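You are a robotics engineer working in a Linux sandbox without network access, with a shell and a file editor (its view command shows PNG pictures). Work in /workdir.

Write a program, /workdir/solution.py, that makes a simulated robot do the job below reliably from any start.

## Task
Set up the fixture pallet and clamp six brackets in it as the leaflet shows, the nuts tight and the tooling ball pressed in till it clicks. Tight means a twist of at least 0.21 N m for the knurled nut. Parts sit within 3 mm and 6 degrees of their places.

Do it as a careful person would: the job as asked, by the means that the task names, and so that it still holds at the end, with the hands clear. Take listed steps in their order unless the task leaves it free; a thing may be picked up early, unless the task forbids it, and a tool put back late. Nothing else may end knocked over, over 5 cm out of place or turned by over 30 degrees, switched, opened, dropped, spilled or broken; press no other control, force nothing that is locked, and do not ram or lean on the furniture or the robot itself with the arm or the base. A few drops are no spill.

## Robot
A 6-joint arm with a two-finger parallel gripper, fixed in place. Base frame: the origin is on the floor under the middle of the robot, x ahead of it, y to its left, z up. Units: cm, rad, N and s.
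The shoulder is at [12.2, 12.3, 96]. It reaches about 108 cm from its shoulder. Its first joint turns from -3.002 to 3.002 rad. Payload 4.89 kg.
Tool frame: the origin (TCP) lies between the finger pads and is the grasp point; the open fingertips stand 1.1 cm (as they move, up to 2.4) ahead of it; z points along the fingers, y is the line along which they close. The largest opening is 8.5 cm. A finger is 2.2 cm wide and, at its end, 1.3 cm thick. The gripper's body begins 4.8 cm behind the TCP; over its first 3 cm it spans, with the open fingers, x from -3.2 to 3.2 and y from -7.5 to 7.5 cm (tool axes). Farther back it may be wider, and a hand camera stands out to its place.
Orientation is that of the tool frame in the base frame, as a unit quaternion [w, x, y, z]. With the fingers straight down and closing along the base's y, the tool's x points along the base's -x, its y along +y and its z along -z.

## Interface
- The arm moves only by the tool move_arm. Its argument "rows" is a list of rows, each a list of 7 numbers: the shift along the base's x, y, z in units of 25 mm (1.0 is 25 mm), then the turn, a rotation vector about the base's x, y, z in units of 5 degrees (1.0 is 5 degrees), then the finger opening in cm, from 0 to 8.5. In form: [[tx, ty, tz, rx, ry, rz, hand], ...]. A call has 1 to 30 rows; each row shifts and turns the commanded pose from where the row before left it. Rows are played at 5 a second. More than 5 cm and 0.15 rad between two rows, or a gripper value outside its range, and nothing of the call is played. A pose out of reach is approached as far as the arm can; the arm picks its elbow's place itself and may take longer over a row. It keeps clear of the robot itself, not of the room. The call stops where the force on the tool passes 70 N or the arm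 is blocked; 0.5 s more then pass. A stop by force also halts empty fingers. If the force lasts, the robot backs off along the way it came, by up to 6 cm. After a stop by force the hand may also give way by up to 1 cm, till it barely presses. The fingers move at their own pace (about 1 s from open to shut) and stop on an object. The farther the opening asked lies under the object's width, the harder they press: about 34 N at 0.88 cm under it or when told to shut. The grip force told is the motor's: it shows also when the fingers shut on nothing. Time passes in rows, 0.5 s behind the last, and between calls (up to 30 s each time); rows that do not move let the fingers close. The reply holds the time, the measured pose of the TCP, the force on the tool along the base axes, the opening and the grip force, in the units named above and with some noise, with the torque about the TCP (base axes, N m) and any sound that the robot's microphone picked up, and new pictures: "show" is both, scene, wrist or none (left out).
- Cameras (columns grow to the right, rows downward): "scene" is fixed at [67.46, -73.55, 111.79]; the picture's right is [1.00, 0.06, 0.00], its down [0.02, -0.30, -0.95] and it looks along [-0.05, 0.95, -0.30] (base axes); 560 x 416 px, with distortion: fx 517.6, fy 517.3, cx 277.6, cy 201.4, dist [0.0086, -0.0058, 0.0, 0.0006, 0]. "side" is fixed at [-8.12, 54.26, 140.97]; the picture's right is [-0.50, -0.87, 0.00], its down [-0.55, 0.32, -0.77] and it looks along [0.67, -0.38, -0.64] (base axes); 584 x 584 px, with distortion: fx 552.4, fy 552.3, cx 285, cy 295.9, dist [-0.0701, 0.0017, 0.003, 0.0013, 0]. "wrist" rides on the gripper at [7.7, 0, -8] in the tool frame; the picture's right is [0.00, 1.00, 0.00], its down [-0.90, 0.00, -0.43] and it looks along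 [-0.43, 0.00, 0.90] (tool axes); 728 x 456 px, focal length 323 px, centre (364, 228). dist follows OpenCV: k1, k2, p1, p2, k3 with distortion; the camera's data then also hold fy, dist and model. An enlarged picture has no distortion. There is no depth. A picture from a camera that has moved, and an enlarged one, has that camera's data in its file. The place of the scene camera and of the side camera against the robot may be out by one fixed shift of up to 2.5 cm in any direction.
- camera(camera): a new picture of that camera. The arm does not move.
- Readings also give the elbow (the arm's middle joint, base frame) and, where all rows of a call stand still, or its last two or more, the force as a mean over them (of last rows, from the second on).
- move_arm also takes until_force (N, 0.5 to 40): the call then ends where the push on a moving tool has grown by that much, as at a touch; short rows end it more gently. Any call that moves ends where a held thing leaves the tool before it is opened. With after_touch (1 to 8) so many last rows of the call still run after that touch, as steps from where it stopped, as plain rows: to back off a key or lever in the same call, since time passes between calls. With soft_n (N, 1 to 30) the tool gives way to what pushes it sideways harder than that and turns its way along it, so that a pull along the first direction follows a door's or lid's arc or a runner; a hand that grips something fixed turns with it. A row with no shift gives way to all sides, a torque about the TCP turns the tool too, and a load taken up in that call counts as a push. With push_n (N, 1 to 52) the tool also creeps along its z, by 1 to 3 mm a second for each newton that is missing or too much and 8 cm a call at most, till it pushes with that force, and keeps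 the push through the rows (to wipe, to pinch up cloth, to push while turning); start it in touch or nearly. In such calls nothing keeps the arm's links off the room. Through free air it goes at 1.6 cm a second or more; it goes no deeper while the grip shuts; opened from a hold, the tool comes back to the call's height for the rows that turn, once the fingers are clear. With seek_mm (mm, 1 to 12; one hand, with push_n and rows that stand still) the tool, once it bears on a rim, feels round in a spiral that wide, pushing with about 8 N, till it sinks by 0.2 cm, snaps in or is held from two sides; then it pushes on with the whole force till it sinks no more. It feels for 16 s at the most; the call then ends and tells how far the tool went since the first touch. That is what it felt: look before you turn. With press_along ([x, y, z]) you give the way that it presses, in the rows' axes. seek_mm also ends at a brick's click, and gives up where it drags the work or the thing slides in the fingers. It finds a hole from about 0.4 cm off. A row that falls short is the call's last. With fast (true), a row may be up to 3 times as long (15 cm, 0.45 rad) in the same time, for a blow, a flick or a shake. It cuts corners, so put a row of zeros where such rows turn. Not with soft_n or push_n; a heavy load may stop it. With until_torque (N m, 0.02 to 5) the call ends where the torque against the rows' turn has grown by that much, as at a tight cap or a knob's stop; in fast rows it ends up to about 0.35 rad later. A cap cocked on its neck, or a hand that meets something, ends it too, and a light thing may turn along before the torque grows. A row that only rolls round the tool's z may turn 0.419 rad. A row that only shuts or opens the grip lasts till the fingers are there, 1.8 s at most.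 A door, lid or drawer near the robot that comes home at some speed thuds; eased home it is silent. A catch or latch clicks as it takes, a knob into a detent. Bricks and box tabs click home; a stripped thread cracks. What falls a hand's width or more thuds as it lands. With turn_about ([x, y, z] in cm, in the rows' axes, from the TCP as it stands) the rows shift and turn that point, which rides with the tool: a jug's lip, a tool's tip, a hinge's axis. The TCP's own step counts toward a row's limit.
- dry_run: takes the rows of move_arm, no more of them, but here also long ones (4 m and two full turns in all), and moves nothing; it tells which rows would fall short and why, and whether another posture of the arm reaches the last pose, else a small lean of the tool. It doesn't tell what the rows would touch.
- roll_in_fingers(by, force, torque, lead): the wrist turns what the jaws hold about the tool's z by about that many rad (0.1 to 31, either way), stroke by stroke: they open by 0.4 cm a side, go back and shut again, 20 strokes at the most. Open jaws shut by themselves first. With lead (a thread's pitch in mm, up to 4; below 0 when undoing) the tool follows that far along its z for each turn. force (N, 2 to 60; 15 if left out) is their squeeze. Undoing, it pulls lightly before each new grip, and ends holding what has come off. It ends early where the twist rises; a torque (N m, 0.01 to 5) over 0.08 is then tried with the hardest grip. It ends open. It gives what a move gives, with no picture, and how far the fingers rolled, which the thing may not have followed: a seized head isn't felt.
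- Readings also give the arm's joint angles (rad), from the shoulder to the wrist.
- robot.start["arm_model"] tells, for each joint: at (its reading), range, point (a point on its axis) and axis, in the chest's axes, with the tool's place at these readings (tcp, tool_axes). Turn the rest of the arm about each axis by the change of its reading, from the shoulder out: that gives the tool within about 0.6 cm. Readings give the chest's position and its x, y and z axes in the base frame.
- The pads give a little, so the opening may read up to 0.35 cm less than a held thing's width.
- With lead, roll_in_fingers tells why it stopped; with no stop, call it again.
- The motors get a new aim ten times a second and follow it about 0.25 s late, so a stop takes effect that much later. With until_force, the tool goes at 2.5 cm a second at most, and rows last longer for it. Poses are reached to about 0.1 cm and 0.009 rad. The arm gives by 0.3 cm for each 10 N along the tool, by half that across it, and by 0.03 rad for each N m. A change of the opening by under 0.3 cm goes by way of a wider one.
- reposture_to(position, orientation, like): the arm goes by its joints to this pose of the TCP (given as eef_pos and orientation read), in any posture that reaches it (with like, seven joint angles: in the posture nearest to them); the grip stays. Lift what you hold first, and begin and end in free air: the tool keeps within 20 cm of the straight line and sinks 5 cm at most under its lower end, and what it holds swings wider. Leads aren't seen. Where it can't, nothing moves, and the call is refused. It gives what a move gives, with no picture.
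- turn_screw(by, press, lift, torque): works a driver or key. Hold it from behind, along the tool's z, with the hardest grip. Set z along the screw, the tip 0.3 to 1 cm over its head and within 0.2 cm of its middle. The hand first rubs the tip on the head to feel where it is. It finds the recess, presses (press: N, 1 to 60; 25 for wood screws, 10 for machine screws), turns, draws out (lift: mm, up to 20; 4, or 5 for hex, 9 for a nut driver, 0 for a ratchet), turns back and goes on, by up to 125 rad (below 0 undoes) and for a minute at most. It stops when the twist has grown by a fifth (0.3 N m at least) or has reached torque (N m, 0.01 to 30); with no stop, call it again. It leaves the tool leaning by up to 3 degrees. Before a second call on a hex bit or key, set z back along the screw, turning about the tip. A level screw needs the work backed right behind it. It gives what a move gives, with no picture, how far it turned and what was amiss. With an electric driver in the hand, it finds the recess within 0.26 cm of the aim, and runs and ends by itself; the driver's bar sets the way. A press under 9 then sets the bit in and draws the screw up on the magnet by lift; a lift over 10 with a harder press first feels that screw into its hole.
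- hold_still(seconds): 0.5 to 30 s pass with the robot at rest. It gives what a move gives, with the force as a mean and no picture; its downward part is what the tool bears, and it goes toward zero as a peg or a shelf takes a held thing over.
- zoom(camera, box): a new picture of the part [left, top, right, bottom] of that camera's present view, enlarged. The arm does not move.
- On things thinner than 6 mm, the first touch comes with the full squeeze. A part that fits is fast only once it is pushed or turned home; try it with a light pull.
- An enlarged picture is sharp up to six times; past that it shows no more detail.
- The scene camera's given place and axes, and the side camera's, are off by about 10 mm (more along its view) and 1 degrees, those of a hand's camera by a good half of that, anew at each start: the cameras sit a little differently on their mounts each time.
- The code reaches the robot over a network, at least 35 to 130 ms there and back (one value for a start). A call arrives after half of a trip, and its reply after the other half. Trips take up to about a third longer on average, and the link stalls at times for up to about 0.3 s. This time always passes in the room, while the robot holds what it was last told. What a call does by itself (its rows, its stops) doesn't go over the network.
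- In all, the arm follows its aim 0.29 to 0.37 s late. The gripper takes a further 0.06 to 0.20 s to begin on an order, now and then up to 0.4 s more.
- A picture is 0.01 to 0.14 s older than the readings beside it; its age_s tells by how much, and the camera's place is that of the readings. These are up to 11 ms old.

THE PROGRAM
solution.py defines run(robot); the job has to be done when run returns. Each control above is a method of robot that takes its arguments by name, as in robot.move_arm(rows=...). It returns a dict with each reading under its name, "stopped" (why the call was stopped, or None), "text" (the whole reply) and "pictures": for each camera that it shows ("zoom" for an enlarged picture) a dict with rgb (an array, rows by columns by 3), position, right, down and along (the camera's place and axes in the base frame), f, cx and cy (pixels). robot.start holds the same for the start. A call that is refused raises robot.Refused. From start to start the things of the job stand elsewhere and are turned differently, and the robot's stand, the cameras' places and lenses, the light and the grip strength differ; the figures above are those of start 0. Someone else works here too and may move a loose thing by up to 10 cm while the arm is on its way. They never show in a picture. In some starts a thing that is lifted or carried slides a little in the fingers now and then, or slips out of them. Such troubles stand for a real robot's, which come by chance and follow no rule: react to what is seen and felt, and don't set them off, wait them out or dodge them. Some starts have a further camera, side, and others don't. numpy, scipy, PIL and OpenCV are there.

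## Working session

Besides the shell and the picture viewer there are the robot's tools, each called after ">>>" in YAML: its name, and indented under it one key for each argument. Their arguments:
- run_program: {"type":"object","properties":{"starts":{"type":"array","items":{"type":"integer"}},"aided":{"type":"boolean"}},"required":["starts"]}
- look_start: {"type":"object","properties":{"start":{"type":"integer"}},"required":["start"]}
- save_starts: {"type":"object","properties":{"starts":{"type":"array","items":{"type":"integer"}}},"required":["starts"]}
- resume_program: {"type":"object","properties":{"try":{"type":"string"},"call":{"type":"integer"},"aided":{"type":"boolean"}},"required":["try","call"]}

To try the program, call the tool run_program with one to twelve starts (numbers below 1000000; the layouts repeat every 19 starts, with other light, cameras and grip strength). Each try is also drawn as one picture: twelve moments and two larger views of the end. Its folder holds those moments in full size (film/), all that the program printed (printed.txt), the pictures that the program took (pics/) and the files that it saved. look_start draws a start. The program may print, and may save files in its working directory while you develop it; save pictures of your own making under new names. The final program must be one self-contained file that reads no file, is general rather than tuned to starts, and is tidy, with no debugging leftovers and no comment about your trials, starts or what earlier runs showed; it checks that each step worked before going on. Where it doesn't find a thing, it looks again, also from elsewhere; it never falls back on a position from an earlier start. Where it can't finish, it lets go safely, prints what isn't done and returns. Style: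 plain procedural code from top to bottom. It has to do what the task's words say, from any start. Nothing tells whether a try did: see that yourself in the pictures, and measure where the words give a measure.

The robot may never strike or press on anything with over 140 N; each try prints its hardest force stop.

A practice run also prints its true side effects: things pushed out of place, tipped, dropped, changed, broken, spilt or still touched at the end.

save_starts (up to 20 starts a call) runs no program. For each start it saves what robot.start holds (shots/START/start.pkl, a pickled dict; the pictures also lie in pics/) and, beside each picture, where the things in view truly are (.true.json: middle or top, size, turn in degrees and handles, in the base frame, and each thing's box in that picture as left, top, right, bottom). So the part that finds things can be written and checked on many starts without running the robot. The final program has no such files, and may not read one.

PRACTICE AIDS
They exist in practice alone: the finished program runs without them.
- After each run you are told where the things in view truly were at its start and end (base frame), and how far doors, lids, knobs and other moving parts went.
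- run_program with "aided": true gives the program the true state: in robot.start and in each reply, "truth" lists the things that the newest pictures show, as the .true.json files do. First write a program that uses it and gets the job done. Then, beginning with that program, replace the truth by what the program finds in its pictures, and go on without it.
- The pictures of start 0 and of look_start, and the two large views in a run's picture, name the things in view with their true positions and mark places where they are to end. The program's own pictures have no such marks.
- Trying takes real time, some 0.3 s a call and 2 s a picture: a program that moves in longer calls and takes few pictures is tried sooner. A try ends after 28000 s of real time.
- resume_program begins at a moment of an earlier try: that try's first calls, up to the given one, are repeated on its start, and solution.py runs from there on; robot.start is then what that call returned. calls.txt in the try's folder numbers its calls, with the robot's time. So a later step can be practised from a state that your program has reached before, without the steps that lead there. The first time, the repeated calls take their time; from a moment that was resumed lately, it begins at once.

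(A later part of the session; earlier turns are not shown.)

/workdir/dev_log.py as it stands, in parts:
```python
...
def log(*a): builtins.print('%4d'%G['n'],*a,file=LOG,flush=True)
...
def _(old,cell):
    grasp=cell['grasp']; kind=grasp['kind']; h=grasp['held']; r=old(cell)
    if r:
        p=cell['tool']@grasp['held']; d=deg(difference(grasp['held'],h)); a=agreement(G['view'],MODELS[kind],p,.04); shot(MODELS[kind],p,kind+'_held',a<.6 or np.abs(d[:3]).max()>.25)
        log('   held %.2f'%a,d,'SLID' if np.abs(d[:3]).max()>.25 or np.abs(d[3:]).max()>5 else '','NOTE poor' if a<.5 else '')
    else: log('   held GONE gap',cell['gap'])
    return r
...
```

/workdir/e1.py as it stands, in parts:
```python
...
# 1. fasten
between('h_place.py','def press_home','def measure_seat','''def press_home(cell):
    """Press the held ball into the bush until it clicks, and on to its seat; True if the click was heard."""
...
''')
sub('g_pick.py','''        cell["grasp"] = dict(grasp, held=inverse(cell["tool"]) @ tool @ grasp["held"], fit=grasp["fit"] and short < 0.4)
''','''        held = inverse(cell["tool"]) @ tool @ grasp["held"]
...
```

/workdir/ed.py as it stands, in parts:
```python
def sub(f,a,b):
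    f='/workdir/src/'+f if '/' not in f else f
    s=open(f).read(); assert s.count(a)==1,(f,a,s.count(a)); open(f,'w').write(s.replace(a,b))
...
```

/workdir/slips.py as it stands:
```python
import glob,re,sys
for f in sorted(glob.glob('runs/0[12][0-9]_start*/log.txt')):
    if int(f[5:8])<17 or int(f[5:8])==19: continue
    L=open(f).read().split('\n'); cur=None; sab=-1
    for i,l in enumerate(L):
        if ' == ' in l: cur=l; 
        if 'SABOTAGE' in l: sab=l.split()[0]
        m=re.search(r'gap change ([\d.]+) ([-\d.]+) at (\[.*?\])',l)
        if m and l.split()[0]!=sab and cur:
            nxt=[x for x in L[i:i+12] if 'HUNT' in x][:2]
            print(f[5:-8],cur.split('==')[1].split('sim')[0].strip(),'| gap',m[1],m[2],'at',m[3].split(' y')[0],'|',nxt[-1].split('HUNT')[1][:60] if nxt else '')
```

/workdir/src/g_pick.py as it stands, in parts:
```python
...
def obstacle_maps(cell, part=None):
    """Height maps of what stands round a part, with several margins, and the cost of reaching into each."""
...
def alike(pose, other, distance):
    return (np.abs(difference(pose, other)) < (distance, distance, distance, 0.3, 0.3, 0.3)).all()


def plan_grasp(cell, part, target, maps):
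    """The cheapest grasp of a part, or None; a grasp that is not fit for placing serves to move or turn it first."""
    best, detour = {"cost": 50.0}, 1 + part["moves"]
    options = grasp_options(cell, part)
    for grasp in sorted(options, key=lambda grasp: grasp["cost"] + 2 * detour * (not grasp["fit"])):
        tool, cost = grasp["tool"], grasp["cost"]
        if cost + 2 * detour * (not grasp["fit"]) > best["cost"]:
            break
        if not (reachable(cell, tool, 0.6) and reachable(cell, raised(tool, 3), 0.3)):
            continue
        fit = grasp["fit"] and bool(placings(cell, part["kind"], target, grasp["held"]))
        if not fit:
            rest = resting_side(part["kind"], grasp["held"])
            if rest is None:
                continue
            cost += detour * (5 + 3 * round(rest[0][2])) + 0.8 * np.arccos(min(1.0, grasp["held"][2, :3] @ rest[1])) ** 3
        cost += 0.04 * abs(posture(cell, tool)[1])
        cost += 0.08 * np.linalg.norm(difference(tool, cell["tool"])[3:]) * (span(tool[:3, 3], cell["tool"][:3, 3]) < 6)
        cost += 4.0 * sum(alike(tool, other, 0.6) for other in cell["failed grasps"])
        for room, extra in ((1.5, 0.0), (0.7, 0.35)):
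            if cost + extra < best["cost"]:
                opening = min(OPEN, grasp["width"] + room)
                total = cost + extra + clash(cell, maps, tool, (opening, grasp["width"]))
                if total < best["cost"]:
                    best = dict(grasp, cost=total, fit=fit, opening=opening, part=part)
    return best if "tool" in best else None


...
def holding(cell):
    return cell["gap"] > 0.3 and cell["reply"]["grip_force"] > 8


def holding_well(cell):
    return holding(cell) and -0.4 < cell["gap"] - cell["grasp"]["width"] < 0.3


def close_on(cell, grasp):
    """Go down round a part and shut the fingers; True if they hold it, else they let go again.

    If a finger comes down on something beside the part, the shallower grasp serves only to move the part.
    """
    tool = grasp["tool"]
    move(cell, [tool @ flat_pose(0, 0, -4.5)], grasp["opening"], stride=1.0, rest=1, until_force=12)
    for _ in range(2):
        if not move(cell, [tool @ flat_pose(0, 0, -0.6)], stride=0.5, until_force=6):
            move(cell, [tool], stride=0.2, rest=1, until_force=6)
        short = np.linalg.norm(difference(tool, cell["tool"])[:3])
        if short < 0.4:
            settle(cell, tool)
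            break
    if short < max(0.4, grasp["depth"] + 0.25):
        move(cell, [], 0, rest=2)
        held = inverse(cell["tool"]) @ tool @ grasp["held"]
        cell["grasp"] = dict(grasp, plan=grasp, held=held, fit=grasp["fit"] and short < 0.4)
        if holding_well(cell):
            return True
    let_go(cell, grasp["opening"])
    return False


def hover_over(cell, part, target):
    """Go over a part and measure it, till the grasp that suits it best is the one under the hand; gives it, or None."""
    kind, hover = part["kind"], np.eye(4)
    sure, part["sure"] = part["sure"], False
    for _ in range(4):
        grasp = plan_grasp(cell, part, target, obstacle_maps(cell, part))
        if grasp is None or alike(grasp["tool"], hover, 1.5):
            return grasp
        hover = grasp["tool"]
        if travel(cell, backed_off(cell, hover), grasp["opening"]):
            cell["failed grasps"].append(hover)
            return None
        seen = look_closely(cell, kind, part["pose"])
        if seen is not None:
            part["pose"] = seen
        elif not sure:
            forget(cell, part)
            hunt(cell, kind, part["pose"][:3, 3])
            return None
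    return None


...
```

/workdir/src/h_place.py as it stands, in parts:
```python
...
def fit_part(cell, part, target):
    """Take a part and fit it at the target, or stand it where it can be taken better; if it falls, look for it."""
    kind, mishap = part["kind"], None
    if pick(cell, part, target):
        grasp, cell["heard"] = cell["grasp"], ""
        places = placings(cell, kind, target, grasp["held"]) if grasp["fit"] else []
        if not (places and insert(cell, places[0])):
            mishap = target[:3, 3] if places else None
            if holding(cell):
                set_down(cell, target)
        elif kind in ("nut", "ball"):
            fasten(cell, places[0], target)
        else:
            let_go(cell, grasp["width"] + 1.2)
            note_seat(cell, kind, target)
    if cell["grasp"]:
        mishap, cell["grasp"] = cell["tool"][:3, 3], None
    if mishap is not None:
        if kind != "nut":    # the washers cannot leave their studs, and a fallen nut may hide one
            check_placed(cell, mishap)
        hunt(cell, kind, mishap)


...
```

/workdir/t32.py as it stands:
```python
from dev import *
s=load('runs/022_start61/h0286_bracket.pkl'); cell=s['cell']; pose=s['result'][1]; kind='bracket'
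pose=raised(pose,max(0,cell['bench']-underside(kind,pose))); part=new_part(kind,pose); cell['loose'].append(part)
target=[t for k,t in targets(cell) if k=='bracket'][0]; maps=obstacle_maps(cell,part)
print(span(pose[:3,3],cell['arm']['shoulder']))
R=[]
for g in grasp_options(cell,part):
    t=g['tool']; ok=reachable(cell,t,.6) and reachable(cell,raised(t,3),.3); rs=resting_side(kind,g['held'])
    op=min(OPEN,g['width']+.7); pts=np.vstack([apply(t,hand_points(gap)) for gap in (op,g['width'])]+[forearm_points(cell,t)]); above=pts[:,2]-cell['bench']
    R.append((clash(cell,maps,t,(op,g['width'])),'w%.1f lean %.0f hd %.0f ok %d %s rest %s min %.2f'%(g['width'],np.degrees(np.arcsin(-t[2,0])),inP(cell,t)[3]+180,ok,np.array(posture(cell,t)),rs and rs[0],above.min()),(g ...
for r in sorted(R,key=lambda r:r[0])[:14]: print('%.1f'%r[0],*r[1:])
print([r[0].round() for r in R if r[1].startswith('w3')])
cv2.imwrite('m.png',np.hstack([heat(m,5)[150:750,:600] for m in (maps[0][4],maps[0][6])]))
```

```bash
cd /workdir; python3 slips.py | grep -v '^021' | cut -c1-190
```

```text
017_start25 nest [-9.6  0.   0.   0. ] | gap 1.65 0.0 at [ -5.11   6.45  12.24 -55.97] | 
017_start25 bracket [7.2 0.  0.8 0. ] | gap 5.77 0.0 at [ -23.32    1.13    4.77 -177.04] | 
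017_start27 nest [-9.6  0.   0.   0. ] | gap 1.66 0.0 at [-16.59  10.72  12.16 -80.97] | 
017_start27 bracket [7.2 0.  0.8 0. ] | gap 5.76 0.01 at [-31.93  -1.05   4.76   0.87] | 
017_start30 nest [ 0.  0.  0. -0.] | gap 1.66 0.92 at [  -0.24   18.8     4.64 -112.12] | 
018_start22 bracket [-18.4 22.8 -2.2 y90] to [7.2 0.0 0.8 y-0] | gap 5.79 0.02 at [-18.5 22.8 13.4 |  bracket r 2 0.51 [-14.6 31.8 -1.2 y-92 t164] 15s
018_start26 nest [1.9 18.2 -2.2 y-161] to [9.6 0.0 0.0 y-0] | gap 1.63 0.01 at [2.0 18.2 13.5 |  nest r 2 0.95 [2.2 17.8 -2.3 y24] 14s
018_start26 strap [21.1 -1.4 -2.2 y78] to [9.6 0.0 3.8 y-0] | gap 2.8 0.02 at [21.1 -1.4 3.2 |  strap r 2 0.95 [21.0 -1.4 -2.2 y-100] 16s
018_start26 ball [36.1 13.0 -2.2 y45] to [4.8 6.0 0.3 y90] | gap 1.59 0.06 at [36.2 12.9 4.6 |  ball r 2 0.43 [27.4 22.2 0.0 y-75 t175] 10s
018_start27 nest [-20.2 24.2 -2.2 y92] to [9.6 -0.0 0.0 y0] | gap 1.69 1.33 at [-20.2 24.1 7.9 |  nest r 2 0.88 [-19.7 24.2 -2.3 y93] 14s
018_start27 bracket [-32.4 23.4 -2.2 y18] to [-2.4 -0.0 0.8 y0] | gap 5.81 0.01 at [-32.5 23.4 4.5 |  bracket r 2 0.73 [-32.5 23.4 -2.3 y18] 11s
018_start27 bracket [-45.2 8.5 -2.2 y118] to [12.0 -0.0 0.8 y0] | gap 5.81 0.01 at [-39.0 22.6 4.9 |  bracket r 2 0.72 [-37.0 18.6 1.4 y-62 t180] 13s
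018_start30 bracket [-37.6 26.0 -2.2 y117] to [12.0 0.0 0.8 y-0] | gap 5.78 0.0 at [-15.1 8.9 9.4 |  bracket r 2 0.79 [-25.3 12.5 -1.8 y-89] 12s
020_start40 strap [10.2 -9.2 -2.2 y173] to [9.6 0.0 3.8 y-0] | gap 7.61 0.0 at [10.4 -9.3 8.8 |  strap r 2 0.72 [10.3 -10.3 -2.3 y-15] 13s
020_start41 ball [32.8 16.4 -2.2 y39] to [4.8 6.0 0.3 y90] | gap 1.55 0.01 at [5.1 6.2 8.9 |  ball r 2 0.20 [8.1 3.2 -0.5 y171 t88] 11s
020_start43 bracket [-34.0 -6.4 -2.2 y87] to [12.0 0.0 0.8 y-0] | gap 5.81 0.0 at [-34.0 -6.4 7.8 |  bracket r 2 0.74 [-35.2 -8.1 -1.0 y76 t99] 14s
020_start44 bracket [-32.4 9.7 -1.9 y169] to [-2.4 0.0 0.8 y-0] | gap 5.76 0.01 at [-22.3 6.4 7.9 |  bracket r 2 1.01 [-24.8 6.8 -1.9 y-43] 22s
020_start44 ball [37.3 10.3 -2.2 y45] to [4.8 6.0 0.3 y90] | gap 1.61 1.27 at [37.2 10.2 4.6 |  ball r 2 0.50 [4.9 5.9 4.2 y135 t174] 7s
022_start51 nest [10.8 20.7 -2.2 y117] to [-9.6 -0.0 0.0 y-0] | gap 1.64 1.0 at [10.8 20.7 13.6 |  nest r 2 0.96 [10.7 20.8 -2.3 y117] 15s
022_start52 bracket [-44.0 9.6 -2.2 y170] to [-7.2 -0.0 0.8 y-0] | gap 5.8 0.0 at [-43.9 9.6 11.2 |  bracket r 2 0.98 [-43.1 8.0 -2.3 y-34] 16s
022_start52 strap [33.0 14.9 -2.2 y-170] to [-9.6 -0.0 3.8 y-0] | gap 2.79 2.17 at [32.9 14.7 3.3 |  strap r 2 0.89 [32.9 14.7 -2.3 y-169] 7s
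022_start52 strap [20.5 -1.4 -2.2 y167] to [-9.6 -0.0 3.8 y-0] | gap 2.77 0.0 at [20.6 -1.4 3.3 |  strap r 2 0.90 [20.7 -1.3 -2.3 y-14] 9s
022_start55 bracket [-14.2 -7.5 -2.2 y76] to [7.2 0.0 0.8 y-0] | gap 5.78 0.0 at [-14.2 -7.5 5.3 |  bracket r 2 0.99 [-14.2 -7.4 -2.3 y-104] 9s
022_start55 nut [4.0 18.0 -2.2 y61] to [0.0 0.0 5.6 y90] | gap 2.97 0.0 at [0.3 1.3 11.3 |  nut r 2 0.77 [-0.0 11.8 -2.2 y150] 3s
022_start57 strap [29.6 -2.8 -2.2 y152] to [9.6 0.0 3.8 y0] | gap 2.79 0.0 at [29.5 -2.6 3.2 |  strap r 2 0.95 [29.4 -2.6 -2.3 y-34] 11s
022_start57 ball [33.8 18.0 -2.2 y45] to [4.8 6.0 0.3 y90] | gap 1.61 1.25 at [33.9 18.0 4.7 |  ball r 12 0.22 [-23.6 47.7 -2.1 y90 t69] 14s
022_start57 ball [33.8 18.0 -2.2 y45] to [4.8 6.0 0.3 y90] | gap 1.25 0.0 at [4.8 6.0 8.9 |  ball r 12 0.22 [-23.6 47.7 -2.1 y90 t69] 14s
022_start61 bracket [-43.6 20.7 -2.2 y-141] to [-12.0 0.0 0.8 y0] | gap 5.8 5.28 at [-43.2 21.0 5.1 |  bracket r 2 0.81 [-42.8 21.0 -1.0 y-111 t99] 11s
023_start63 nut [-9.6 0.0 5.6 y90] to [-9.6 0.0 5.6 y90] | gap 2.99 0.0 at [-9.6 0.2 11.7 |  nut r 12 0.43 [-9.6 0.0 5.5 y-15 t1] 46s
023_start65 nut [-9.6 0.0 5.5 y90] to [-9.6 0.0 5.6 y90] | gap 2.99 0.01 at [-9.4 0.0 10.9 |  nut r 12 0.14 [-9.3 -0.1 5.7 y-105 t88] 40s
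023_start66 nut [-9.7 0.0 5.6 y90] to [-9.6 0.0 5.6 y90] | gap 2.94 0.01 at [-9.4 -0.2 10.4 |  washer r 2 0.05 [-14.8 -12.5 -2.3 y45 t2] 7s
023_start68 nut [-9.6 -0.1 5.5 y90] to [-9.6 0.0 5.6 y90] | gap 2.87 0.0 at [-9.4 0.2 11.0 |  nut r 12 0.36 [-9.6 -0.1 5.5 y-164] 38s
023_start70 nest [10.8 20.6 -2.2 y117] to [-9.6 0.0 0.0 y-0] | gap 1.62 0.0 at [-2.0 16.0 8.2 |  nest r 2 0.84 [1.0 16.3 -1.8 y-36 t6] 9s
023_start70 bracket [-29.9 10.6 -1.9 y161] to [-2.4 -0.0 0.8 y-0] | gap 5.78 0.0 at [-6.3 15.9 8.0 |  bracket r 2 0.96 [-11.9 15.9 -2.2 y57] 10s
023_start71 nut [-9.6 0.0 5.6 y90] to [-9.6 0.0 5.6 y90] | gap 2.95 0.0 at [-9.6 -0.1 10.7 |  nut r 12 0.17 [-9.5 0.1 4.3 y135 t4] 36s
023_start72 nut [-9.6 0.1 5.6 y90] to [-9.6 0.0 5.6 y90] | gap 2.91 0.0 at [-9.6 -0.0 10.9 |  nut r 12 0.36 [-9.6 0.0 5.5 y-133] 26s
023_start73 bracket [-24.6 -0.5 -1.9 y56] to [-2.4 0.0 0.8 y0] | gap 5.8 0.01 at [-2.5 0.0 12.9 |  bracket r 2 0.93 [-2.4 11.3 -2.3 y-1] 14s
023_start73 nut [-9.6 0.0 5.6 y90] to [9.6 -0.0 5.6 y90] | gap 2.93 0.0 at [-9.4 -0.1 10.9 |  nut r 12 0.33 [-9.6 -0.1 5.5 y-120 t1] 35s
024_start82 strap [23.0 -3.6 -2.2 y54] to [-9.6 0.0 3.8 y0] | gap 2.83 0.0 at [14.4 16.0 6.4 |  strap r 2 0.78 [23.5 13.1 -1.2 y-118 t4] 6s
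```

```bash
cd /workdir; cat > e4.py <<'E'
from ed import *
sub('g_pick.py','''def holding_well(cell):
    return holding(cell) and -0.4 < cell["gap"] - cell["grasp"]["width"] < 0.3
''','''def holding_well(cell):
    """True if the fingers are as far apart as the part is wide where it was gripped, and have stayed so."""
    grasp = cell["grasp"]
    return holding(cell) and -0.4 < cell["gap"] - grasp["width"] < 0.3 and cell["gap"] > grasp["gap"] - 0.24
''')
sub('g_pick.py','plan=grasp, held=held, fit=','plan=grasp, held=held, gap=cell["gap"], fit=')
sub('h_place.py','if grasp["fit"] else []','if grasp["fit"] and holding_well(cell) else []')
sub('g_pick.py','''def plan_grasp(cell, part, target, maps):
    """The cheapest grasp of a part, or None; a grasp that is not fit for placing serves to move or turn it first."""
''','''def plan_grasp(cell, part, target, maps, favourite=None, loyalty=0.0):
    """The cheapest grasp of a part, or None; a grasp that is not fit for placing serves to move or turn it first.

    Any grasp unlike a favourite tool pose costs loyalty more.
    """
''')
sub('g_pick.py','''        cost += 4.0 * sum(alike(tool, other, 0.6) for other in cell["failed grasps"])
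''','''        cost += 4.0 * sum(alike(tool, other, 0.6) for other in cell["failed grasps"])
        cost += loyalty and loyalty * (not alike(tool, favourite, 1.5))
''')
sub('g_pick.py','''    for _ in range(4):
        grasp = plan_grasp(cell, part, target, obstacle_maps(cell, part))
''','''    for loyalty in (0.0, 0.3, 1.5, 4.0):
        grasp = plan_grasp(cell, part, target, obstacle_maps(cell, part), hover, loyalty)
''')
sub('/workdir/dev_log.py','''    grasp=cell['grasp']; kind=grasp['kind']; h=grasp['held']; r=old(cell)
''','''    grasp=cell['grasp']; kind=grasp['kind']; h=grasp['held']; r=old(cell)
    if abs(grasp['gap']-cell['gap'])>.12: log('   NOTE gap drift',grasp['gap'],cell['gap'])
''')
E
python3 e4.py; ./build.sh dev_log.py dev_fast.py dev_drop.py; python3 t32.py | head -2
```

```text
built
87.9022969732353
0.0 w5.8 lean 20 hd 249 ok 0 [-4.927 -2.665] rest (0, 0, -1) min 0.06 [0. 0. 0. 0. 0. 0. 0. 0.]
```

>>> run_program:
  starts: [12,13,14,15,16,17,18,19,20,21,22,23]

```text
start 12: the program ran to its end; ended at 1309 s after 770 calls; force stops 0; side effects: none; picture: runs/025_start12/film.png
truly, at the start (base frame, cm): twin nest middle [47.8, 48.1, 75.7], turned -42.0 degrees; pallet bracket middle [50.2, 63.4, 75.8], turned 20.0 degrees; pallet bracket middle [21.9, 50.2, 76.2], turned 5.0 degrees; strap clamp middle [54.8, 9.2, 74.6], turned -47.0 degrees; thick washer middle [65.4, 17.3, 76.0], turned -45.0 degrees; twin nest middle [55.1, 38.3, 75.7], turned 80.0 degrees; pallet bracket middle [16.3, 60.2, 75.8], turned -17.0 degrees; pallet bracket middle [23.2, 65.8, 75.8], turned -44.0 degrees; strap clamp middle [62.9, 6.4, 74.6], turned -124.0 degrees; thick washer middle [68.9, 13.8, 76.0], turned -45.0 degrees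; twin nest middle [66.0, 32.0, 75.7], turned 140.0 degrees; pallet bracket middle [53.8, 54.9, 75.8], turned 32.0 degrees; pallet bracket middle [30.7, 69.7, 75.8], turned 47.0 degrees; strap clamp middle [77.7, 6.0, 74.6], turned -164.0 degrees; thick washer middle [72.5, 10.3, 76.0], turned -45.0 degrees; knurled nut middle [60.2, 47.3, 74.9], turned 79.0 degrees
truly, at the end (base frame, cm): twin nest middle [50.8, 21.0, 77.9], turned -45.0 degrees; pallet bracket middle [38.9, 32.9, 78.8], turned -45.0 degrees; pallet bracket middle [49.1, 22.7, 78.8], turned -45.0 degrees; strap clamp middle [37.2, 34.5, 80.6], turned -45.0 degrees; thick washer middle [44.0, 27.8, 81.5], turned 2.0 degrees; twin nest middle [44.0, 27.8, 77.9], turned 135.0 degrees; pallet bracket middle [45.8, 26.1, 78.8], turned -45.0 degrees; pallet bracket middle [35.5, 36.2, 78.8], turned -45.0 degrees; strap clamp middle [44.1, 27.9, 80.6], turned 135.0 degrees; thick washer middle [50.8, 21.0, 81.5], turned -50.0 degrees; twin nest middle [37.2, 34.6, 77.9], turned 135.0 degrees; pallet bracket middle [42.4, 29.6, 78.8], turned -45.0 degrees; pallet bracket middle [52.5, 19.3, 78.8], turned -45.0 degrees; strap clamp middle [50.8, 21.1, 80.6], turned 135.0 degrees; thick washer middle [37.2, 34.6, 81.5], turned 11.0 degrees; knurled nut middle [44.0, 27.8, 83.3], turned 96.0 degrees
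All parts are fitted, tight and checked.

start 13: the program ran to its end; ended at 1807 s after 879 calls; force stops 0; side effects: none; picture: runs/025_start13/film.png
truly, at the start (base frame, cm): twin nest middle [70.1, 42.4, 75.7], turned 124.0 degrees; pallet bracket middle [36.5, 31.2, 75.8], turned 24.0 degrees; pallet bracket middle [48.1, 45.8, 76.2], turned 116.0 degrees; strap clamp middle [96.3, 7.3, 74.6], turned 97.0 degrees; thick washer middle [83.1, 6.7, 76.0], turned -45.0 degrees; twin nest middle [62.6, 34.0, 75.7], turned -138.0 degrees; pallet bracket middle [44.0, 36.4, 76.2], turned -123.0 degrees; pallet bracket middle [38.3, 55.4, 75.8], turned 158.0 degrees; strap clamp middle [80.7, -5.0, 74.6], turned 31.0 degrees; thick washer middle [86.6, 3.2, 76.0], turned -45.0 degrees; twin nest middle [84.0, 24.2, 75.7], turned -108.0 degrees; pallet bracket middle [70.4, 24.1, 75.8], turned -168.0 degrees; pallet bracket middle [53.4, 56.2, 75.8], turned 21.0 degrees; strap clamp middle [85.1, -9.6, 74.6], turned 43.0 degrees; thick washer middle [90.2, -0.2, 76.0], turned -36.0 degrees; knurled nut middle [75.9, 34.8, 74.9], turned 31.0 degrees
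truly, at the end (base frame, cm): twin nest middle [61.7, 17.2, 77.9], turned 135.0 degrees; pallet bracket middle [53.2, 25.7, 78.8], turned -45.0 degrees; pallet bracket middle [66.8, 12.1, 78.8], turned -45.0 degrees; strap clamp middle [55.0, 24.0, 80.6], turned 135.0 degrees; thick washer middle [54.9, 23.9, 81.5], turned 7.0 degrees; twin nest middle [68.5, 10.4, 77.9], turned 135.0 degrees; pallet bracket middle [63.4, 15.4, 78.8], turned -45.0 degrees; pallet bracket middle [56.6, 22.3, 78.8], turned -45.0 degrees; strap clamp middle [61.7, 17.2, 80.6], turned -45.0 degrees; thick washer middle [61.7, 17.1, 81.5], turned 10.0 degrees; twin nest middle [54.9, 24.0, 77.9], turned -45.0 degrees; pallet bracket middle [60.0, 18.9, 78.8], turned -45.0 degrees; pallet bracket middle [70.2, 8.7, 78.8], turned -45.0 degrees; strap clamp middle [68.6, 10.4, 80.6], turned -45.0 degrees; thick washer middle [68.5, 10.4, 81.5], turned 23.0 degrees; knurled nut middle [68.5, 10.4, 83.4], turned 143.0 degrees
All parts are fitted, tight and checked.

start 14: the program ran to its end; ended at 1253 s after 700 calls; force stops 0; side effects: none; picture: runs/025_start14/film.png
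truly, at the start (base frame, cm): twin nest middle [50.4, 35.3, 75.7], turned -37.0 degrees; pallet bracket middle [30.8, 24.3, 75.8], turned 176.0 degrees; pallet bracket middle [23.3, 55.1, 75.8], turned -54.0 degrees; strap clamp middle [61.2, 1.8, 74.6], turned -58.0 degrees; thick washer middle [68.9, 6.7, 76.0], turned -45.0 degrees; twin nest middle [64.9, 30.3, 75.7], turned 29.0 degrees; pallet bracket middle [14.3, 43.9, 75.8], turned -3.0 degrees; pallet bracket middle [55.3, 45.1, 75.8], turned 98.0 degrees; strap clamp middle [67.2, -6.8, 74.6], turned 28.0 degrees; thick washer middle [72.5, 3.3, 76.0], turned -44.0 degrees; twin nest middle [74.3, 18.1, 75.7], turned 153.0 degrees; pallet bracket middle [23.2, 31.5, 75.8], turned -132.0 degrees; pallet bracket middle [44.9, 51.0, 75.8], turned -126.0 degrees; strap clamp middle [81.4, 4.4, 74.6], turned 146.0 degrees; thick washer middle [77.5, -1.7, 75.1], turned -50.0 degrees; knurled nut middle [53.2, 1.1, 74.9], turned -39.0 degrees
truly, at the end (base frame, cm): twin nest middle [40.8, 24.0, 77.9], turned -45.0 degrees; pallet bracket middle [45.9, 18.9, 78.8], turned -45.0 degrees; pallet bracket middle [39.1, 25.6, 78.8], turned -45.0 degrees; strap clamp middle [40.7, 24.0, 80.6], turned -45.0 degrees; thick washer middle [40.8, 24.0, 81.5], turned 9.0 degrees; twin nest middle [54.4, 10.4, 77.9], turned -45.0 degrees; pallet bracket middle [42.5, 22.3, 78.8], turned -45.0 degrees; pallet bracket middle [49.3, 15.4, 78.8], turned -45.0 degrees; strap clamp middle [47.5, 17.2, 80.6], turned -45.0 degrees; thick washer middle [47.6, 17.1, 81.5], turned 9.0 degrees; twin nest middle [47.6, 17.2, 77.9], turned 135.0 degrees; pallet bracket middle [56.1, 8.7, 78.8], turned -45.0 degrees; pallet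 bracket middle [52.6, 12.1, 78.8], turned -45.0 degrees; strap clamp middle [54.4, 10.4, 80.6], turned 135.0 degrees; thick washer middle [54.4, 10.3, 81.5], turned 10.0 degrees; knurled nut middle [47.6, 17.2, 83.4], turned -40.0 degrees
All parts are fitted, tight and checked.

start 15: the program ran to its end; ended at 1381 s after 748 calls; force stops 0; side effects: none; picture: runs/025_start15/film.png
truly, at the start (base frame, cm): twin nest middle [64.9, 51.8, 75.7], turned 62.0 degrees; pallet bracket middle [40.6, 55.5, 76.2], turned 17.0 degrees; pallet bracket middle [35.3, 63.3, 75.8], turned -19.0 degrees; strap clamp middle [83.0, 4.5, 74.6], turned 10.0 degrees; thick washer middle [83.1, 20.9, 76.0], turned -45.0 degrees; twin nest middle [77.1, 48.0, 75.7], turned -43.0 degrees; pallet bracket middle [52.0, 78.9, 75.8], turned -79.0 degrees; pallet bracket middle [58.8, 66.5, 75.8], turned -87.0 degrees; strap clamp middle [73.5, 12.2, 74.6], turned 115.0 degrees; thick washer middle [86.6, 17.3, 76.0], turned -45.0 degrees; twin nest middle [85.9, 33.8, 75.7], turned -49.0 degrees; pallet bracket middle [47.6, 62.3, 76.2], turned 4.0 degrees; pallet bracket middle [38.3, 41.7, 75.8], turned -126.0 degrees; strap clamp middle [91.1, 22.9, 74.6], turned 148.0 degrees; thick washer middle [90.2, 13.8, 76.0], turned -45.0 degrees; knurled nut middle [107.6, 30.1, 74.9], turned -40.0 degrees
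truly, at the end (base frame, cm): twin nest middle [61.7, 31.4, 77.9], turned -45.0 degrees; pallet bracket middle [66.8, 26.3, 78.8], turned -45.0 degrees; pallet bracket middle [56.7, 36.4, 78.8], turned -45.0 degrees; strap clamp middle [54.9, 38.2, 80.6], turned -45.0 degrees; thick washer middle [61.7, 31.3, 81.5], turned 4.0 degrees; twin nest middle [54.9, 38.1, 77.9], turned -45.0 degrees; pallet bracket middle [63.4, 29.7, 78.8], turned -45.0 degrees; pallet bracket middle [60.1, 33.0, 78.8], turned -45.0 degrees; strap clamp middle [61.7, 31.4, 80.6], turned 135.0 degrees; thick washer middle [54.9, 38.1, 81.5], turned 10.0 degrees; twin nest middle [68.5, 24.6, 77.9], turned -45.0 degrees; pallet bracket middle [53.2, 39.8, 78.8], turned -45.0 degrees; pallet bracket middle [70.2, 22.9, 78.8], turned -45.0 degrees; strap clamp middle [68.6, 24.6, 80.6], turned 135.0 degrees; thick washer middle [68.5, 24.5, 81.5], turned 12.0 degrees; knurled nut middle [61.7, 31.3, 83.4], turned 134.0 degrees
All parts are fitted, tight and checked.

start 16: the program ran to its end; ended at 1165 s after 695 calls; force stops 0; side effects: none; picture: runs/025_start16/film.png
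truly, at the start (base frame, cm): twin nest middle [58.8, 43.2, 75.7], turned -15.0 degrees; pallet bracket middle [41.5, 19.1, 75.8], turned -106.0 degrees; pallet bracket middle [32.0, 63.8, 75.8], turned -25.0 degrees; strap clamp middle [63.4, 4.4, 74.6], turned 38.0 degrees; thick washer middle [72.5, 10.3, 76.0], turned -45.0 degrees; twin nest middle [63.2, 29.5, 75.7], turned -146.0 degrees; pallet bracket middle [30.1, 43.8, 76.2], turned 9.0 degrees; pallet bracket middle [50.6, 53.2, 75.8], turned -58.0 degrees; strap clamp middle [67.0, -2.0, 74.6], turned 49.0 degrees; thick washer middle [76.0, 6.7, 76.0], turned -45.0 degrees; twin nest middle [76.0, 20.6, 75.7], turned 25.0 degrees; pallet bracket middle [40.0, 47.4, 76.2], turned 82.0 degrees; pallet bracket middle [29.2, 30.8, 75.8], turned -115.0 degrees; strap clamp middle [73.5, -7.5, 74.6], turned 52.0 degrees; thick washer middle [79.5, 3.2, 76.0], turned -45.0 degrees; knurled nut middle [89.3, 21.2, 74.9], turned -132.0 degrees
truly, at the end (base frame, cm): twin nest middle [51.2, 20.7, 77.9], turned -45.0 degrees; pallet bracket middle [46.1, 25.9, 78.8], turned -45.0 degrees; pallet bracket middle [42.7, 29.3, 78.8], turned -45.0 degrees; strap clamp middle [57.9, 13.9, 80.6], turned -45.0 degrees; thick washer middle [51.1, 20.7, 81.5], turned 10.0 degrees; twin nest middle [57.9, 13.9, 77.9], turned 135.0 degrees; pallet bracket middle [56.3, 15.6, 78.8], turned -45.0 degrees; pallet bracket middle [49.5, 22.4, 78.8], turned -45.0 degrees; strap clamp middle [44.3, 27.6, 80.6], turned -45.0 degrees; thick washer middle [57.9, 13.9, 81.5], turned 9.0 degrees; twin nest middle [44.4, 27.5, 77.9], turned -45.0 degrees; pallet bracket middle [52.9, 19.1, 78.8], turned -45.0 degrees; pallet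 bracket middle [59.6, 12.3, 78.8], turned -45.0 degrees; strap clamp middle [51.1, 20.8, 80.6], turned 135.0 degrees; thick washer middle [44.3, 27.5, 81.5], turned 7.0 degrees; knurled nut middle [51.1, 20.7, 83.4], turned -117.0 degrees
All parts are fitted, tight and checked.

start 17: the program ran to its end; ended at 1428 s after 778 calls; force stops 0; side effects: none; picture: runs/025_start17/film.png
truly, at the start (base frame, cm): twin nest middle [61.4, 55.6, 75.7], turned 15.0 degrees; pallet bracket middle [33.9, 56.6, 76.2], turned 39.0 degrees; pallet bracket middle [61.0, 70.2, 75.8], turned -48.0 degrees; strap clamp middle [69.2, 12.5, 74.6], turned 57.0 degrees; thick washer middle [76.0, 20.9, 76.0], turned -45.0 degrees; twin nest middle [68.9, 45.6, 75.7], turned -46.0 degrees; pallet bracket middle [22.1, 52.0, 75.8], turned -112.0 degrees; pallet bracket middle [39.3, 36.1, 75.8], turned 31.0 degrees; strap clamp middle [74.0, 2.5, 74.6], turned 44.0 degrees; thick washer middle [79.5, 17.3, 76.0], turned -45.0 degrees; twin nest middle [74.3, 33.5, 75.7], turned -98.0 degrees; pallet bracket middle [39.0, 48.7, 76.2], turned -42.0 degrees; pallet bracket middle [42.0, 57.3, 76.2], turned 98.0 degrees; strap clamp middle [84.6, 4.4, 74.6], turned -152.0 degrees; thick washer middle [83.1, 13.8, 76.0], turned -45.0 degrees; knurled nut middle [78.9, 7.5, 74.9], turned 115.0 degrees
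truly, at the end (base frame, cm): twin nest middle [61.4, 24.5, 77.9], turned -45.0 degrees; pallet bracket middle [63.2, 22.8, 78.8], turned -45.0 degrees; pallet bracket middle [49.6, 36.4, 78.8], turned -44.0 degrees; strap clamp middle [54.6, 31.3, 80.6], turned -45.0 degrees; thick washer middle [61.4, 24.6, 81.5], turned 2.0 degrees; twin nest middle [54.6, 31.3, 77.9], turned -45.0 degrees; pallet bracket middle [46.1, 39.8, 78.8], turned -45.0 degrees; pallet bracket middle [53.0, 33.0, 78.8], turned -45.0 degrees; strap clamp middle [47.8, 38.1, 80.6], turned -45.0 degrees; thick washer middle [54.6, 31.3, 81.5], turned 12.0 degrees; twin nest middle [47.9, 38.1, 77.9], turned -44.0 degrees; pallet bracket middle [56.3, 29.6, 78.8], turned -45.0 degrees; pallet bracket middle [59.8, 26.2, 78.8], turned -45.0 degrees; strap clamp middle [61.5, 24.5, 80.6], turned -45.0 degrees; thick washer middle [47.8, 38.1, 81.5], turned 10.0 degrees; knurled nut middle [47.9, 38.1, 83.4], turned 167.0 degrees
All parts are fitted, tight and checked.

start 18: the program ran to its end; ended at 1175 s after 661 calls; force stops 0; side effects: none; picture: runs/025_start18/film.png
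truly, at the start (base frame, cm): twin nest middle [56.2, 36.4, 75.7], turned -163.0 degrees; pallet bracket middle [53.2, 52.7, 75.8], turned -89.0 degrees; pallet bracket middle [32.2, 54.0, 75.8], turned -85.0 degrees; strap clamp middle [84.4, 4.4, 74.6], turned -12.0 degrees; thick washer middle [72.5, 3.2, 76.0], turned -45.0 degrees; twin nest middle [62.0, 24.4, 75.7], turned 61.0 degrees; pallet bracket middle [21.4, 31.3, 75.8], turned 69.0 degrees; pallet bracket middle [33.2, 39.0, 76.2], turned 170.0 degrees; strap clamp middle [66.7, -4.2, 74.6], turned 31.0 degrees; thick washer middle [76.0, -0.3, 76.0], turned -45.0 degrees; twin nest middle [69.4, 14.7, 75.7], turned 140.0 degrees; pallet bracket middle [35.4, 31.0, 76.2], turned -42.0 degrees; pallet bracket middle [22.5, 46.2, 75.8], turned -65.0 degrees; strap clamp middle [71.8, -14.5, 74.6], turned -22.0 degrees; thick washer middle [79.6, -3.9, 76.0], turned -45.0 degrees; knurled nut middle [49.0, 5.2, 74.9], turned -29.0 degrees
truly, at the end (base frame, cm): twin nest middle [44.4, 20.4, 77.9], turned 135.0 degrees; pallet bracket middle [52.8, 11.9, 78.8], turned -45.0 degrees; pallet bracket middle [42.7, 22.1, 78.8], turned -45.0 degrees; strap clamp middle [57.9, 6.9, 80.6], turned -45.0 degrees; thick washer middle [44.3, 20.4, 81.5], turned 9.0 degrees; twin nest middle [51.1, 13.6, 77.9], turned 135.0 degrees; pallet bracket middle [59.6, 5.2, 78.8], turned -45.0 degrees; pallet bracket middle [56.2, 8.6, 78.8], turned -45.0 degrees; strap clamp middle [51.1, 13.6, 80.6], turned -45.0 degrees; thick washer middle [51.1, 13.7, 81.5], turned 19.0 degrees; twin nest middle [57.9, 6.9, 77.9], turned 135.0 degrees; pallet bracket middle [49.4, 15.3, 78.8], turned -45.0 degrees; pallet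 bracket middle [46.1, 18.7, 78.8], turned -45.0 degrees; strap clamp middle [44.3, 20.5, 80.6], turned -45.0 degrees; thick washer middle [57.9, 6.8, 81.5], turned 6.0 degrees; knurled nut middle [44.3, 20.4, 83.4], turned -22.0 degrees
All parts are fitted, tight and checked.

start 19: the program ran to its end; ended at 1353 s after 737 calls; force stops 0; side effects: none; picture: runs/025_start19/film.png
truly, at the start (base frame, cm): twin nest middle [58.6, 34.2, 75.7], turned 135.0 degrees; pallet bracket middle [29.7, 47.9, 75.8], turned 128.0 degrees; pallet bracket middle [33.3, 27.7, 76.2], turned 109.0 degrees; strap clamp middle [68.6, -12.5, 74.6], turned 57.0 degrees; thick washer middle [76.0, -0.4, 76.0], turned -45.0 degrees; twin nest middle [66.2, 21.0, 75.7], turned -26.0 degrees; pallet bracket middle [44.6, 31.9, 76.2], turned 158.0 degrees; pallet bracket middle [23.9, 40.2, 75.8], turned 111.0 degrees; strap clamp middle [86.5, -13.9, 74.6], turned -73.0 degrees; thick washer middle [79.5, -3.9, 76.0], turned -45.0 degrees; twin nest middle [80.3, 14.6, 75.7], turned 117.0 degrees; pallet bracket middle [48.2, 53.9, 75.8], turned 47.0 degrees; pallet bracket middle [50.1, 44.6, 75.8], turned 128.0 degrees; strap clamp middle [75.7, -18.5, 74.6], turned -165.0 degrees; thick washer middle [83.1, -7.4, 76.0], turned -45.0 degrees; knurled nut middle [59.4, -7.9, 74.9], turned 163.0 degrees
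truly, at the end (base frame, cm): twin nest middle [54.6, 10.1, 77.9], turned 135.0 degrees; pallet bracket middle [46.1, 18.6, 78.8], turned -45.0 degrees; pallet bracket middle [56.3, 8.4, 78.8], turned -45.0 degrees; strap clamp middle [47.9, 17.0, 80.6], turned -45.0 degrees; thick washer middle [47.9, 16.9, 81.5], turned 10.0 degrees; twin nest middle [61.5, 3.3, 77.9], turned -45.0 degrees; pallet bracket middle [59.8, 5.0, 78.8], turned -45.0 degrees; pallet bracket middle [49.5, 15.2, 78.8], turned -45.0 degrees; strap clamp middle [61.5, 3.2, 80.6], turned -45.0 degrees; thick washer middle [54.6, 10.1, 81.5], turned 14.0 degrees; twin nest middle [47.8, 16.9, 77.9], turned 135.0 degrees; pallet bracket middle [63.1, 1.6, 78.8], turned -45.0 degrees; pallet bracket middle [53.0, 11.8, 78.8], turned -45.0 degrees; strap clamp middle [54.6, 10.1, 80.6], turned 135.0 degrees; thick washer middle [61.4, 3.3, 81.5], turned 18.0 degrees; knurled nut middle [61.4, 3.3, 83.4], turned -174.0 degrees
All parts are fitted, tight and checked.

start 20: the program ran to its end; ended at 1344 s after 792 calls; force stops 0; side effects: none; picture: runs/025_start20/film.png
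truly, at the start (base frame, cm): twin nest middle [63.1, 40.8, 75.7], turned 61.0 degrees; pallet bracket middle [31.8, 53.8, 75.8], turned -147.0 degrees; pallet bracket middle [44.3, 65.5, 75.8], turned -109.0 degrees; strap clamp middle [73.4, 6.1, 74.6], turned -4.0 degrees; thick washer middle [79.5, 10.3, 76.0], turned -45.0 degrees; twin nest middle [70.7, 29.7, 75.7], turned -31.0 degrees; pallet bracket middle [38.2, 40.9, 76.2], turned 127.0 degrees; pallet bracket middle [59.3, 52.8, 75.8], turned -83.0 degrees; strap clamp middle [75.9, 21.0, 74.6], turned 78.0 degrees; thick washer middle [83.1, 6.7, 76.0], turned -45.0 degrees; twin nest middle [85.9, 25.1, 75.7], turned 142.0 degrees; pallet bracket middle [24.4, 46.5, 75.8], turned -106.0 degrees; pallet bracket middle [46.0, 46.6, 76.2], turned -120.0 degrees; strap clamp middle [81.9, -6.9, 74.6], turned 166.0 degrees; thick washer middle [86.6, 3.2, 76.0], turned -45.0 degrees; knurled nut middle [94.9, 5.3, 74.9], turned 29.0 degrees
truly, at the end (base frame, cm): twin nest middle [51.4, 27.5, 77.9], turned -45.0 degrees; pallet bracket middle [56.5, 22.4, 78.8], turned -45.0 degrees; pallet bracket middle [53.2, 25.8, 78.8], turned -45.0 degrees; strap clamp middle [65.0, 14.0, 80.6], turned -45.0 degrees; thick washer middle [58.2, 20.7, 81.5], turned 11.0 degrees; twin nest middle [65.0, 13.9, 77.9], turned -45.0 degrees; pallet bracket middle [59.9, 19.0, 78.8], turned -44.0 degrees; pallet bracket middle [63.3, 15.7, 78.8], turned -45.0 degrees; strap clamp middle [51.4, 27.6, 80.6], turned -45.0 degrees; thick washer middle [51.4, 27.5, 81.5], turned 7.0 degrees; twin nest middle [58.2, 20.7, 77.9], turned 135.0 degrees; pallet bracket middle [66.7, 12.2, 78.8], turned -45.0 degrees; pallet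 bracket middle [49.8, 29.2, 78.8], turned -45.0 degrees; strap clamp middle [58.1, 20.8, 80.6], turned 135.0 degrees; thick washer middle [64.9, 13.9, 81.5], turned 46.0 degrees; knurled nut middle [58.2, 20.7, 83.4], turned 86.0 degrees
All parts are fitted, tight and checked.

start 21: the program ran to its end; ended at 1431 s after 786 calls; force stops 0; side effects: none; picture: runs/025_start21/film.png
truly, at the start (base frame, cm): twin nest middle [64.7, 57.3, 75.7], turned -47.0 degrees; pallet bracket middle [38.3, 42.0, 75.8], turned -122.0 degrees; pallet bracket middle [46.0, 35.5, 75.8], turned -165.0 degrees; strap clamp middle [58.9, 21.0, 74.6], turned -53.0 degrees; thick washer middle [79.5, 24.4, 76.0], turned -45.0 degrees; twin nest middle [72.7, 47.7, 75.7], turned -44.0 degrees; pallet bracket middle [38.4, 57.6, 76.2], turned -54.0 degrees; pallet bracket middle [23.1, 59.7, 75.8], turned 153.0 degrees; strap clamp middle [86.7, 8.3, 74.6], turned 59.0 degrees; thick washer middle [83.1, 20.9, 76.0], turned -45.0 degrees; twin nest middle [99.2, 28.2, 75.7], turned -32.0 degrees; pallet bracket middle [59.7, 66.3, 75.8], turned -132.0 degrees; pallet bracket middle [36.8, 72.2, 75.8], turned -173.0 degrees; strap clamp middle [71.9, 16.1, 74.6], turned -159.0 degrees; thick washer middle [86.6, 17.3, 76.0], turned -45.0 degrees; knurled nut middle [83.2, 49.3, 74.9], turned 174.0 degrees
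truly, at the end (base frame, cm): twin nest middle [58.2, 34.9, 77.9], turned -45.0 degrees; pallet bracket middle [63.3, 29.7, 78.8], turned -45.0 degrees; pallet bracket middle [53.1, 40.0, 78.8], turned -45.0 degrees; strap clamp middle [58.1, 34.9, 80.6], turned -45.0 degrees; thick washer middle [58.1, 34.8, 81.5], turned 9.0 degrees; twin nest middle [51.4, 41.7, 77.9], turned -45.0 degrees; pallet bracket middle [59.8, 33.2, 78.8], turned -45.0 degrees; pallet bracket middle [56.5, 36.6, 78.8], turned -45.0 degrees; strap clamp middle [65.0, 28.0, 80.6], turned -45.0 degrees; thick washer middle [64.9, 28.1, 81.5], turned 6.0 degrees; twin nest middle [65.0, 28.1, 77.9], turned -45.0 degrees; pallet bracket middle [66.7, 26.3, 78.8], turned -45.0 degrees; pallet bracket middle [49.7, 43.4, 78.8], turned -45.0 degrees; strap clamp middle [51.5, 41.6, 80.6], turned 135.0 degrees; thick washer middle [51.4, 41.7, 81.5], turned 14.0 degrees; knurled nut middle [65.0, 28.1, 83.4], turned 146.0 degrees
All parts are fitted, tight and checked.

start 22: the program ran to its end; ended at 1307 s after 699 calls; force stops 0; side effects: none; picture: runs/025_start22/film.png
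truly, at the start (base frame, cm): twin nest middle [62.2, 47.7, 75.7], turned 138.0 degrees; pallet bracket middle [39.7, 55.7, 76.2], turned 127.0 degrees; pallet bracket middle [34.5, 64.2, 75.8], turned -98.0 degrees; strap clamp middle [70.6, 10.0, 74.6], turned 41.0 degrees; thick washer middle [79.5, 17.3, 76.0], turned -45.0 degrees; twin nest middle [73.2, 42.4, 75.7], turned -60.0 degrees; pallet bracket middle [63.3, 56.7, 75.8], turned 45.0 degrees; pallet bracket middle [55.1, 63.5, 75.8], turned -170.0 degrees; strap clamp middle [75.7, 5.6, 74.6], turned 37.0 degrees; thick washer middle [83.1, 13.8, 76.0], turned -45.0 degrees; twin nest middle [107.0, 32.0, 75.7], turned -94.0 degrees; pallet bracket middle [36.7, 46.5, 76.2], turned 31.0 degrees; pallet bracket middle [41.6, 31.6, 75.8], turned 34.0 degrees; strap clamp middle [79.5, 31.4, 74.6], turned 5.0 degrees; thick washer middle [86.6, 10.3, 76.0], turned -45.0 degrees; knurled nut middle [83.9, 23.3, 74.9], turned -26.0 degrees
truly, at the end (base frame, cm): twin nest middle [51.4, 34.6, 77.9], turned 135.0 degrees; pallet bracket middle [59.9, 26.1, 78.8], turned -45.0 degrees; pallet bracket middle [53.2, 32.9, 78.8], turned -45.0 degrees; strap clamp middle [64.9, 21.0, 80.6], turned -45.0 degrees; thick washer middle [58.2, 27.7, 81.5], turned 10.0 degrees; twin nest middle [58.2, 27.8, 77.9], turned -45.0 degrees; pallet bracket middle [49.7, 36.3, 78.8], turned -45.0 degrees; pallet bracket middle [63.3, 22.7, 78.8], turned -45.0 degrees; strap clamp middle [58.2, 27.9, 80.6], turned -45.0 degrees; thick washer middle [64.9, 21.0, 81.5], turned 8.0 degrees; twin nest middle [65.0, 21.0, 77.9], turned -45.0 degrees; pallet bracket middle [56.6, 29.5, 78.8], turned -45.0 degrees; pallet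 bracket middle [66.7, 19.2, 78.8], turned -45.0 degrees; strap clamp middle [51.4, 34.7, 80.6], turned -45.0 degrees; thick washer middle [51.4, 34.6, 81.5], turned 9.0 degrees; knurled nut middle [51.4, 34.6, 83.4], turned 0.0 degrees
All parts are fitted, tight and checked.

start 23: the program ran to its end; ended at 2152 s after 1045 calls; force stops 0; side effects: clamp nut on the floor; picture: runs/025_start23/film.png
truly, at the start (base frame, cm): twin nest middle [64.3, 56.1, 75.7], turned 121.0 degrees; pallet bracket middle [35.4, 59.4, 76.2], turned -50.0 degrees; pallet bracket middle [31.3, 66.5, 75.8], turned 158.0 degrees; strap clamp middle [73.7, 14.4, 74.6], turned 11.0 degrees; thick washer middle [79.5, 24.4, 76.0], turned -45.0 degrees; twin nest middle [72.3, 46.7, 75.7], turned -58.0 degrees; pallet bracket middle [54.7, 72.0, 75.8], turned -166.0 degrees; pallet bracket middle [41.9, 80.3, 75.8], turned -6.0 degrees; strap clamp middle [78.8, 5.3, 74.6], turned -27.0 degrees; thick washer middle [83.1, 20.9, 76.0], turned -45.0 degrees; twin nest middle [82.7, 36.8, 75.7], turned 34.0 degrees; pallet bracket middle [36.2, 45.1, 75.8], turned 44.0 degrees; pallet bracket middle [25.6, 62.4, 75.8], turned 49.0 degrees; strap clamp middle [85.3, 10.4, 74.6], turned 2.0 degrees; thick washer middle [86.6, 17.3, 76.0], turned -45.0 degrees; knurled nut middle [62.6, 44.7, 74.9], turned -118.0 degrees
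truly, at the end (base frame, cm): twin nest middle [58.2, 34.8, 77.9], turned 135.0 degrees; pallet bracket middle [59.9, 33.1, 78.8], turned -45.0 degrees; pallet bracket middle [56.5, 36.5, 78.8], turned -45.0 degrees; strap clamp middle [51.4, 41.6, 80.6], turned -45.0 degrees; thick washer middle [58.2, 34.8, 81.5], turned 10.0 degrees; twin nest middle [65.0, 28.1, 77.9], turned -45.0 degrees; pallet bracket middle [63.3, 29.8, 78.8], turned -45.0 degrees; pallet bracket middle [49.7, 43.3, 78.8], turned -45.0 degrees; strap clamp middle [58.2, 34.9, 80.6], turned -45.0 degrees; thick washer middle [64.9, 28.1, 81.5], turned 6.0 degrees; twin nest middle [51.4, 41.6, 77.9], turned 135.0 degrees; pallet bracket middle [66.6, 26.4, 78.8], turned -45.0 degrees; pallet bracket middle [53.1, 39.9, 78.8], turned -45.0 degrees; strap clamp middle [64.9, 28.0, 80.6], turned 135.0 degrees; thick washer middle [51.4, 41.7, 81.5], turned 13.0 degrees; knurled nut middle [51.4, 41.6, 83.4], turned -112.0 degrees
Not done: 1 x nut not fitted, 1 x ball not fitted.
```

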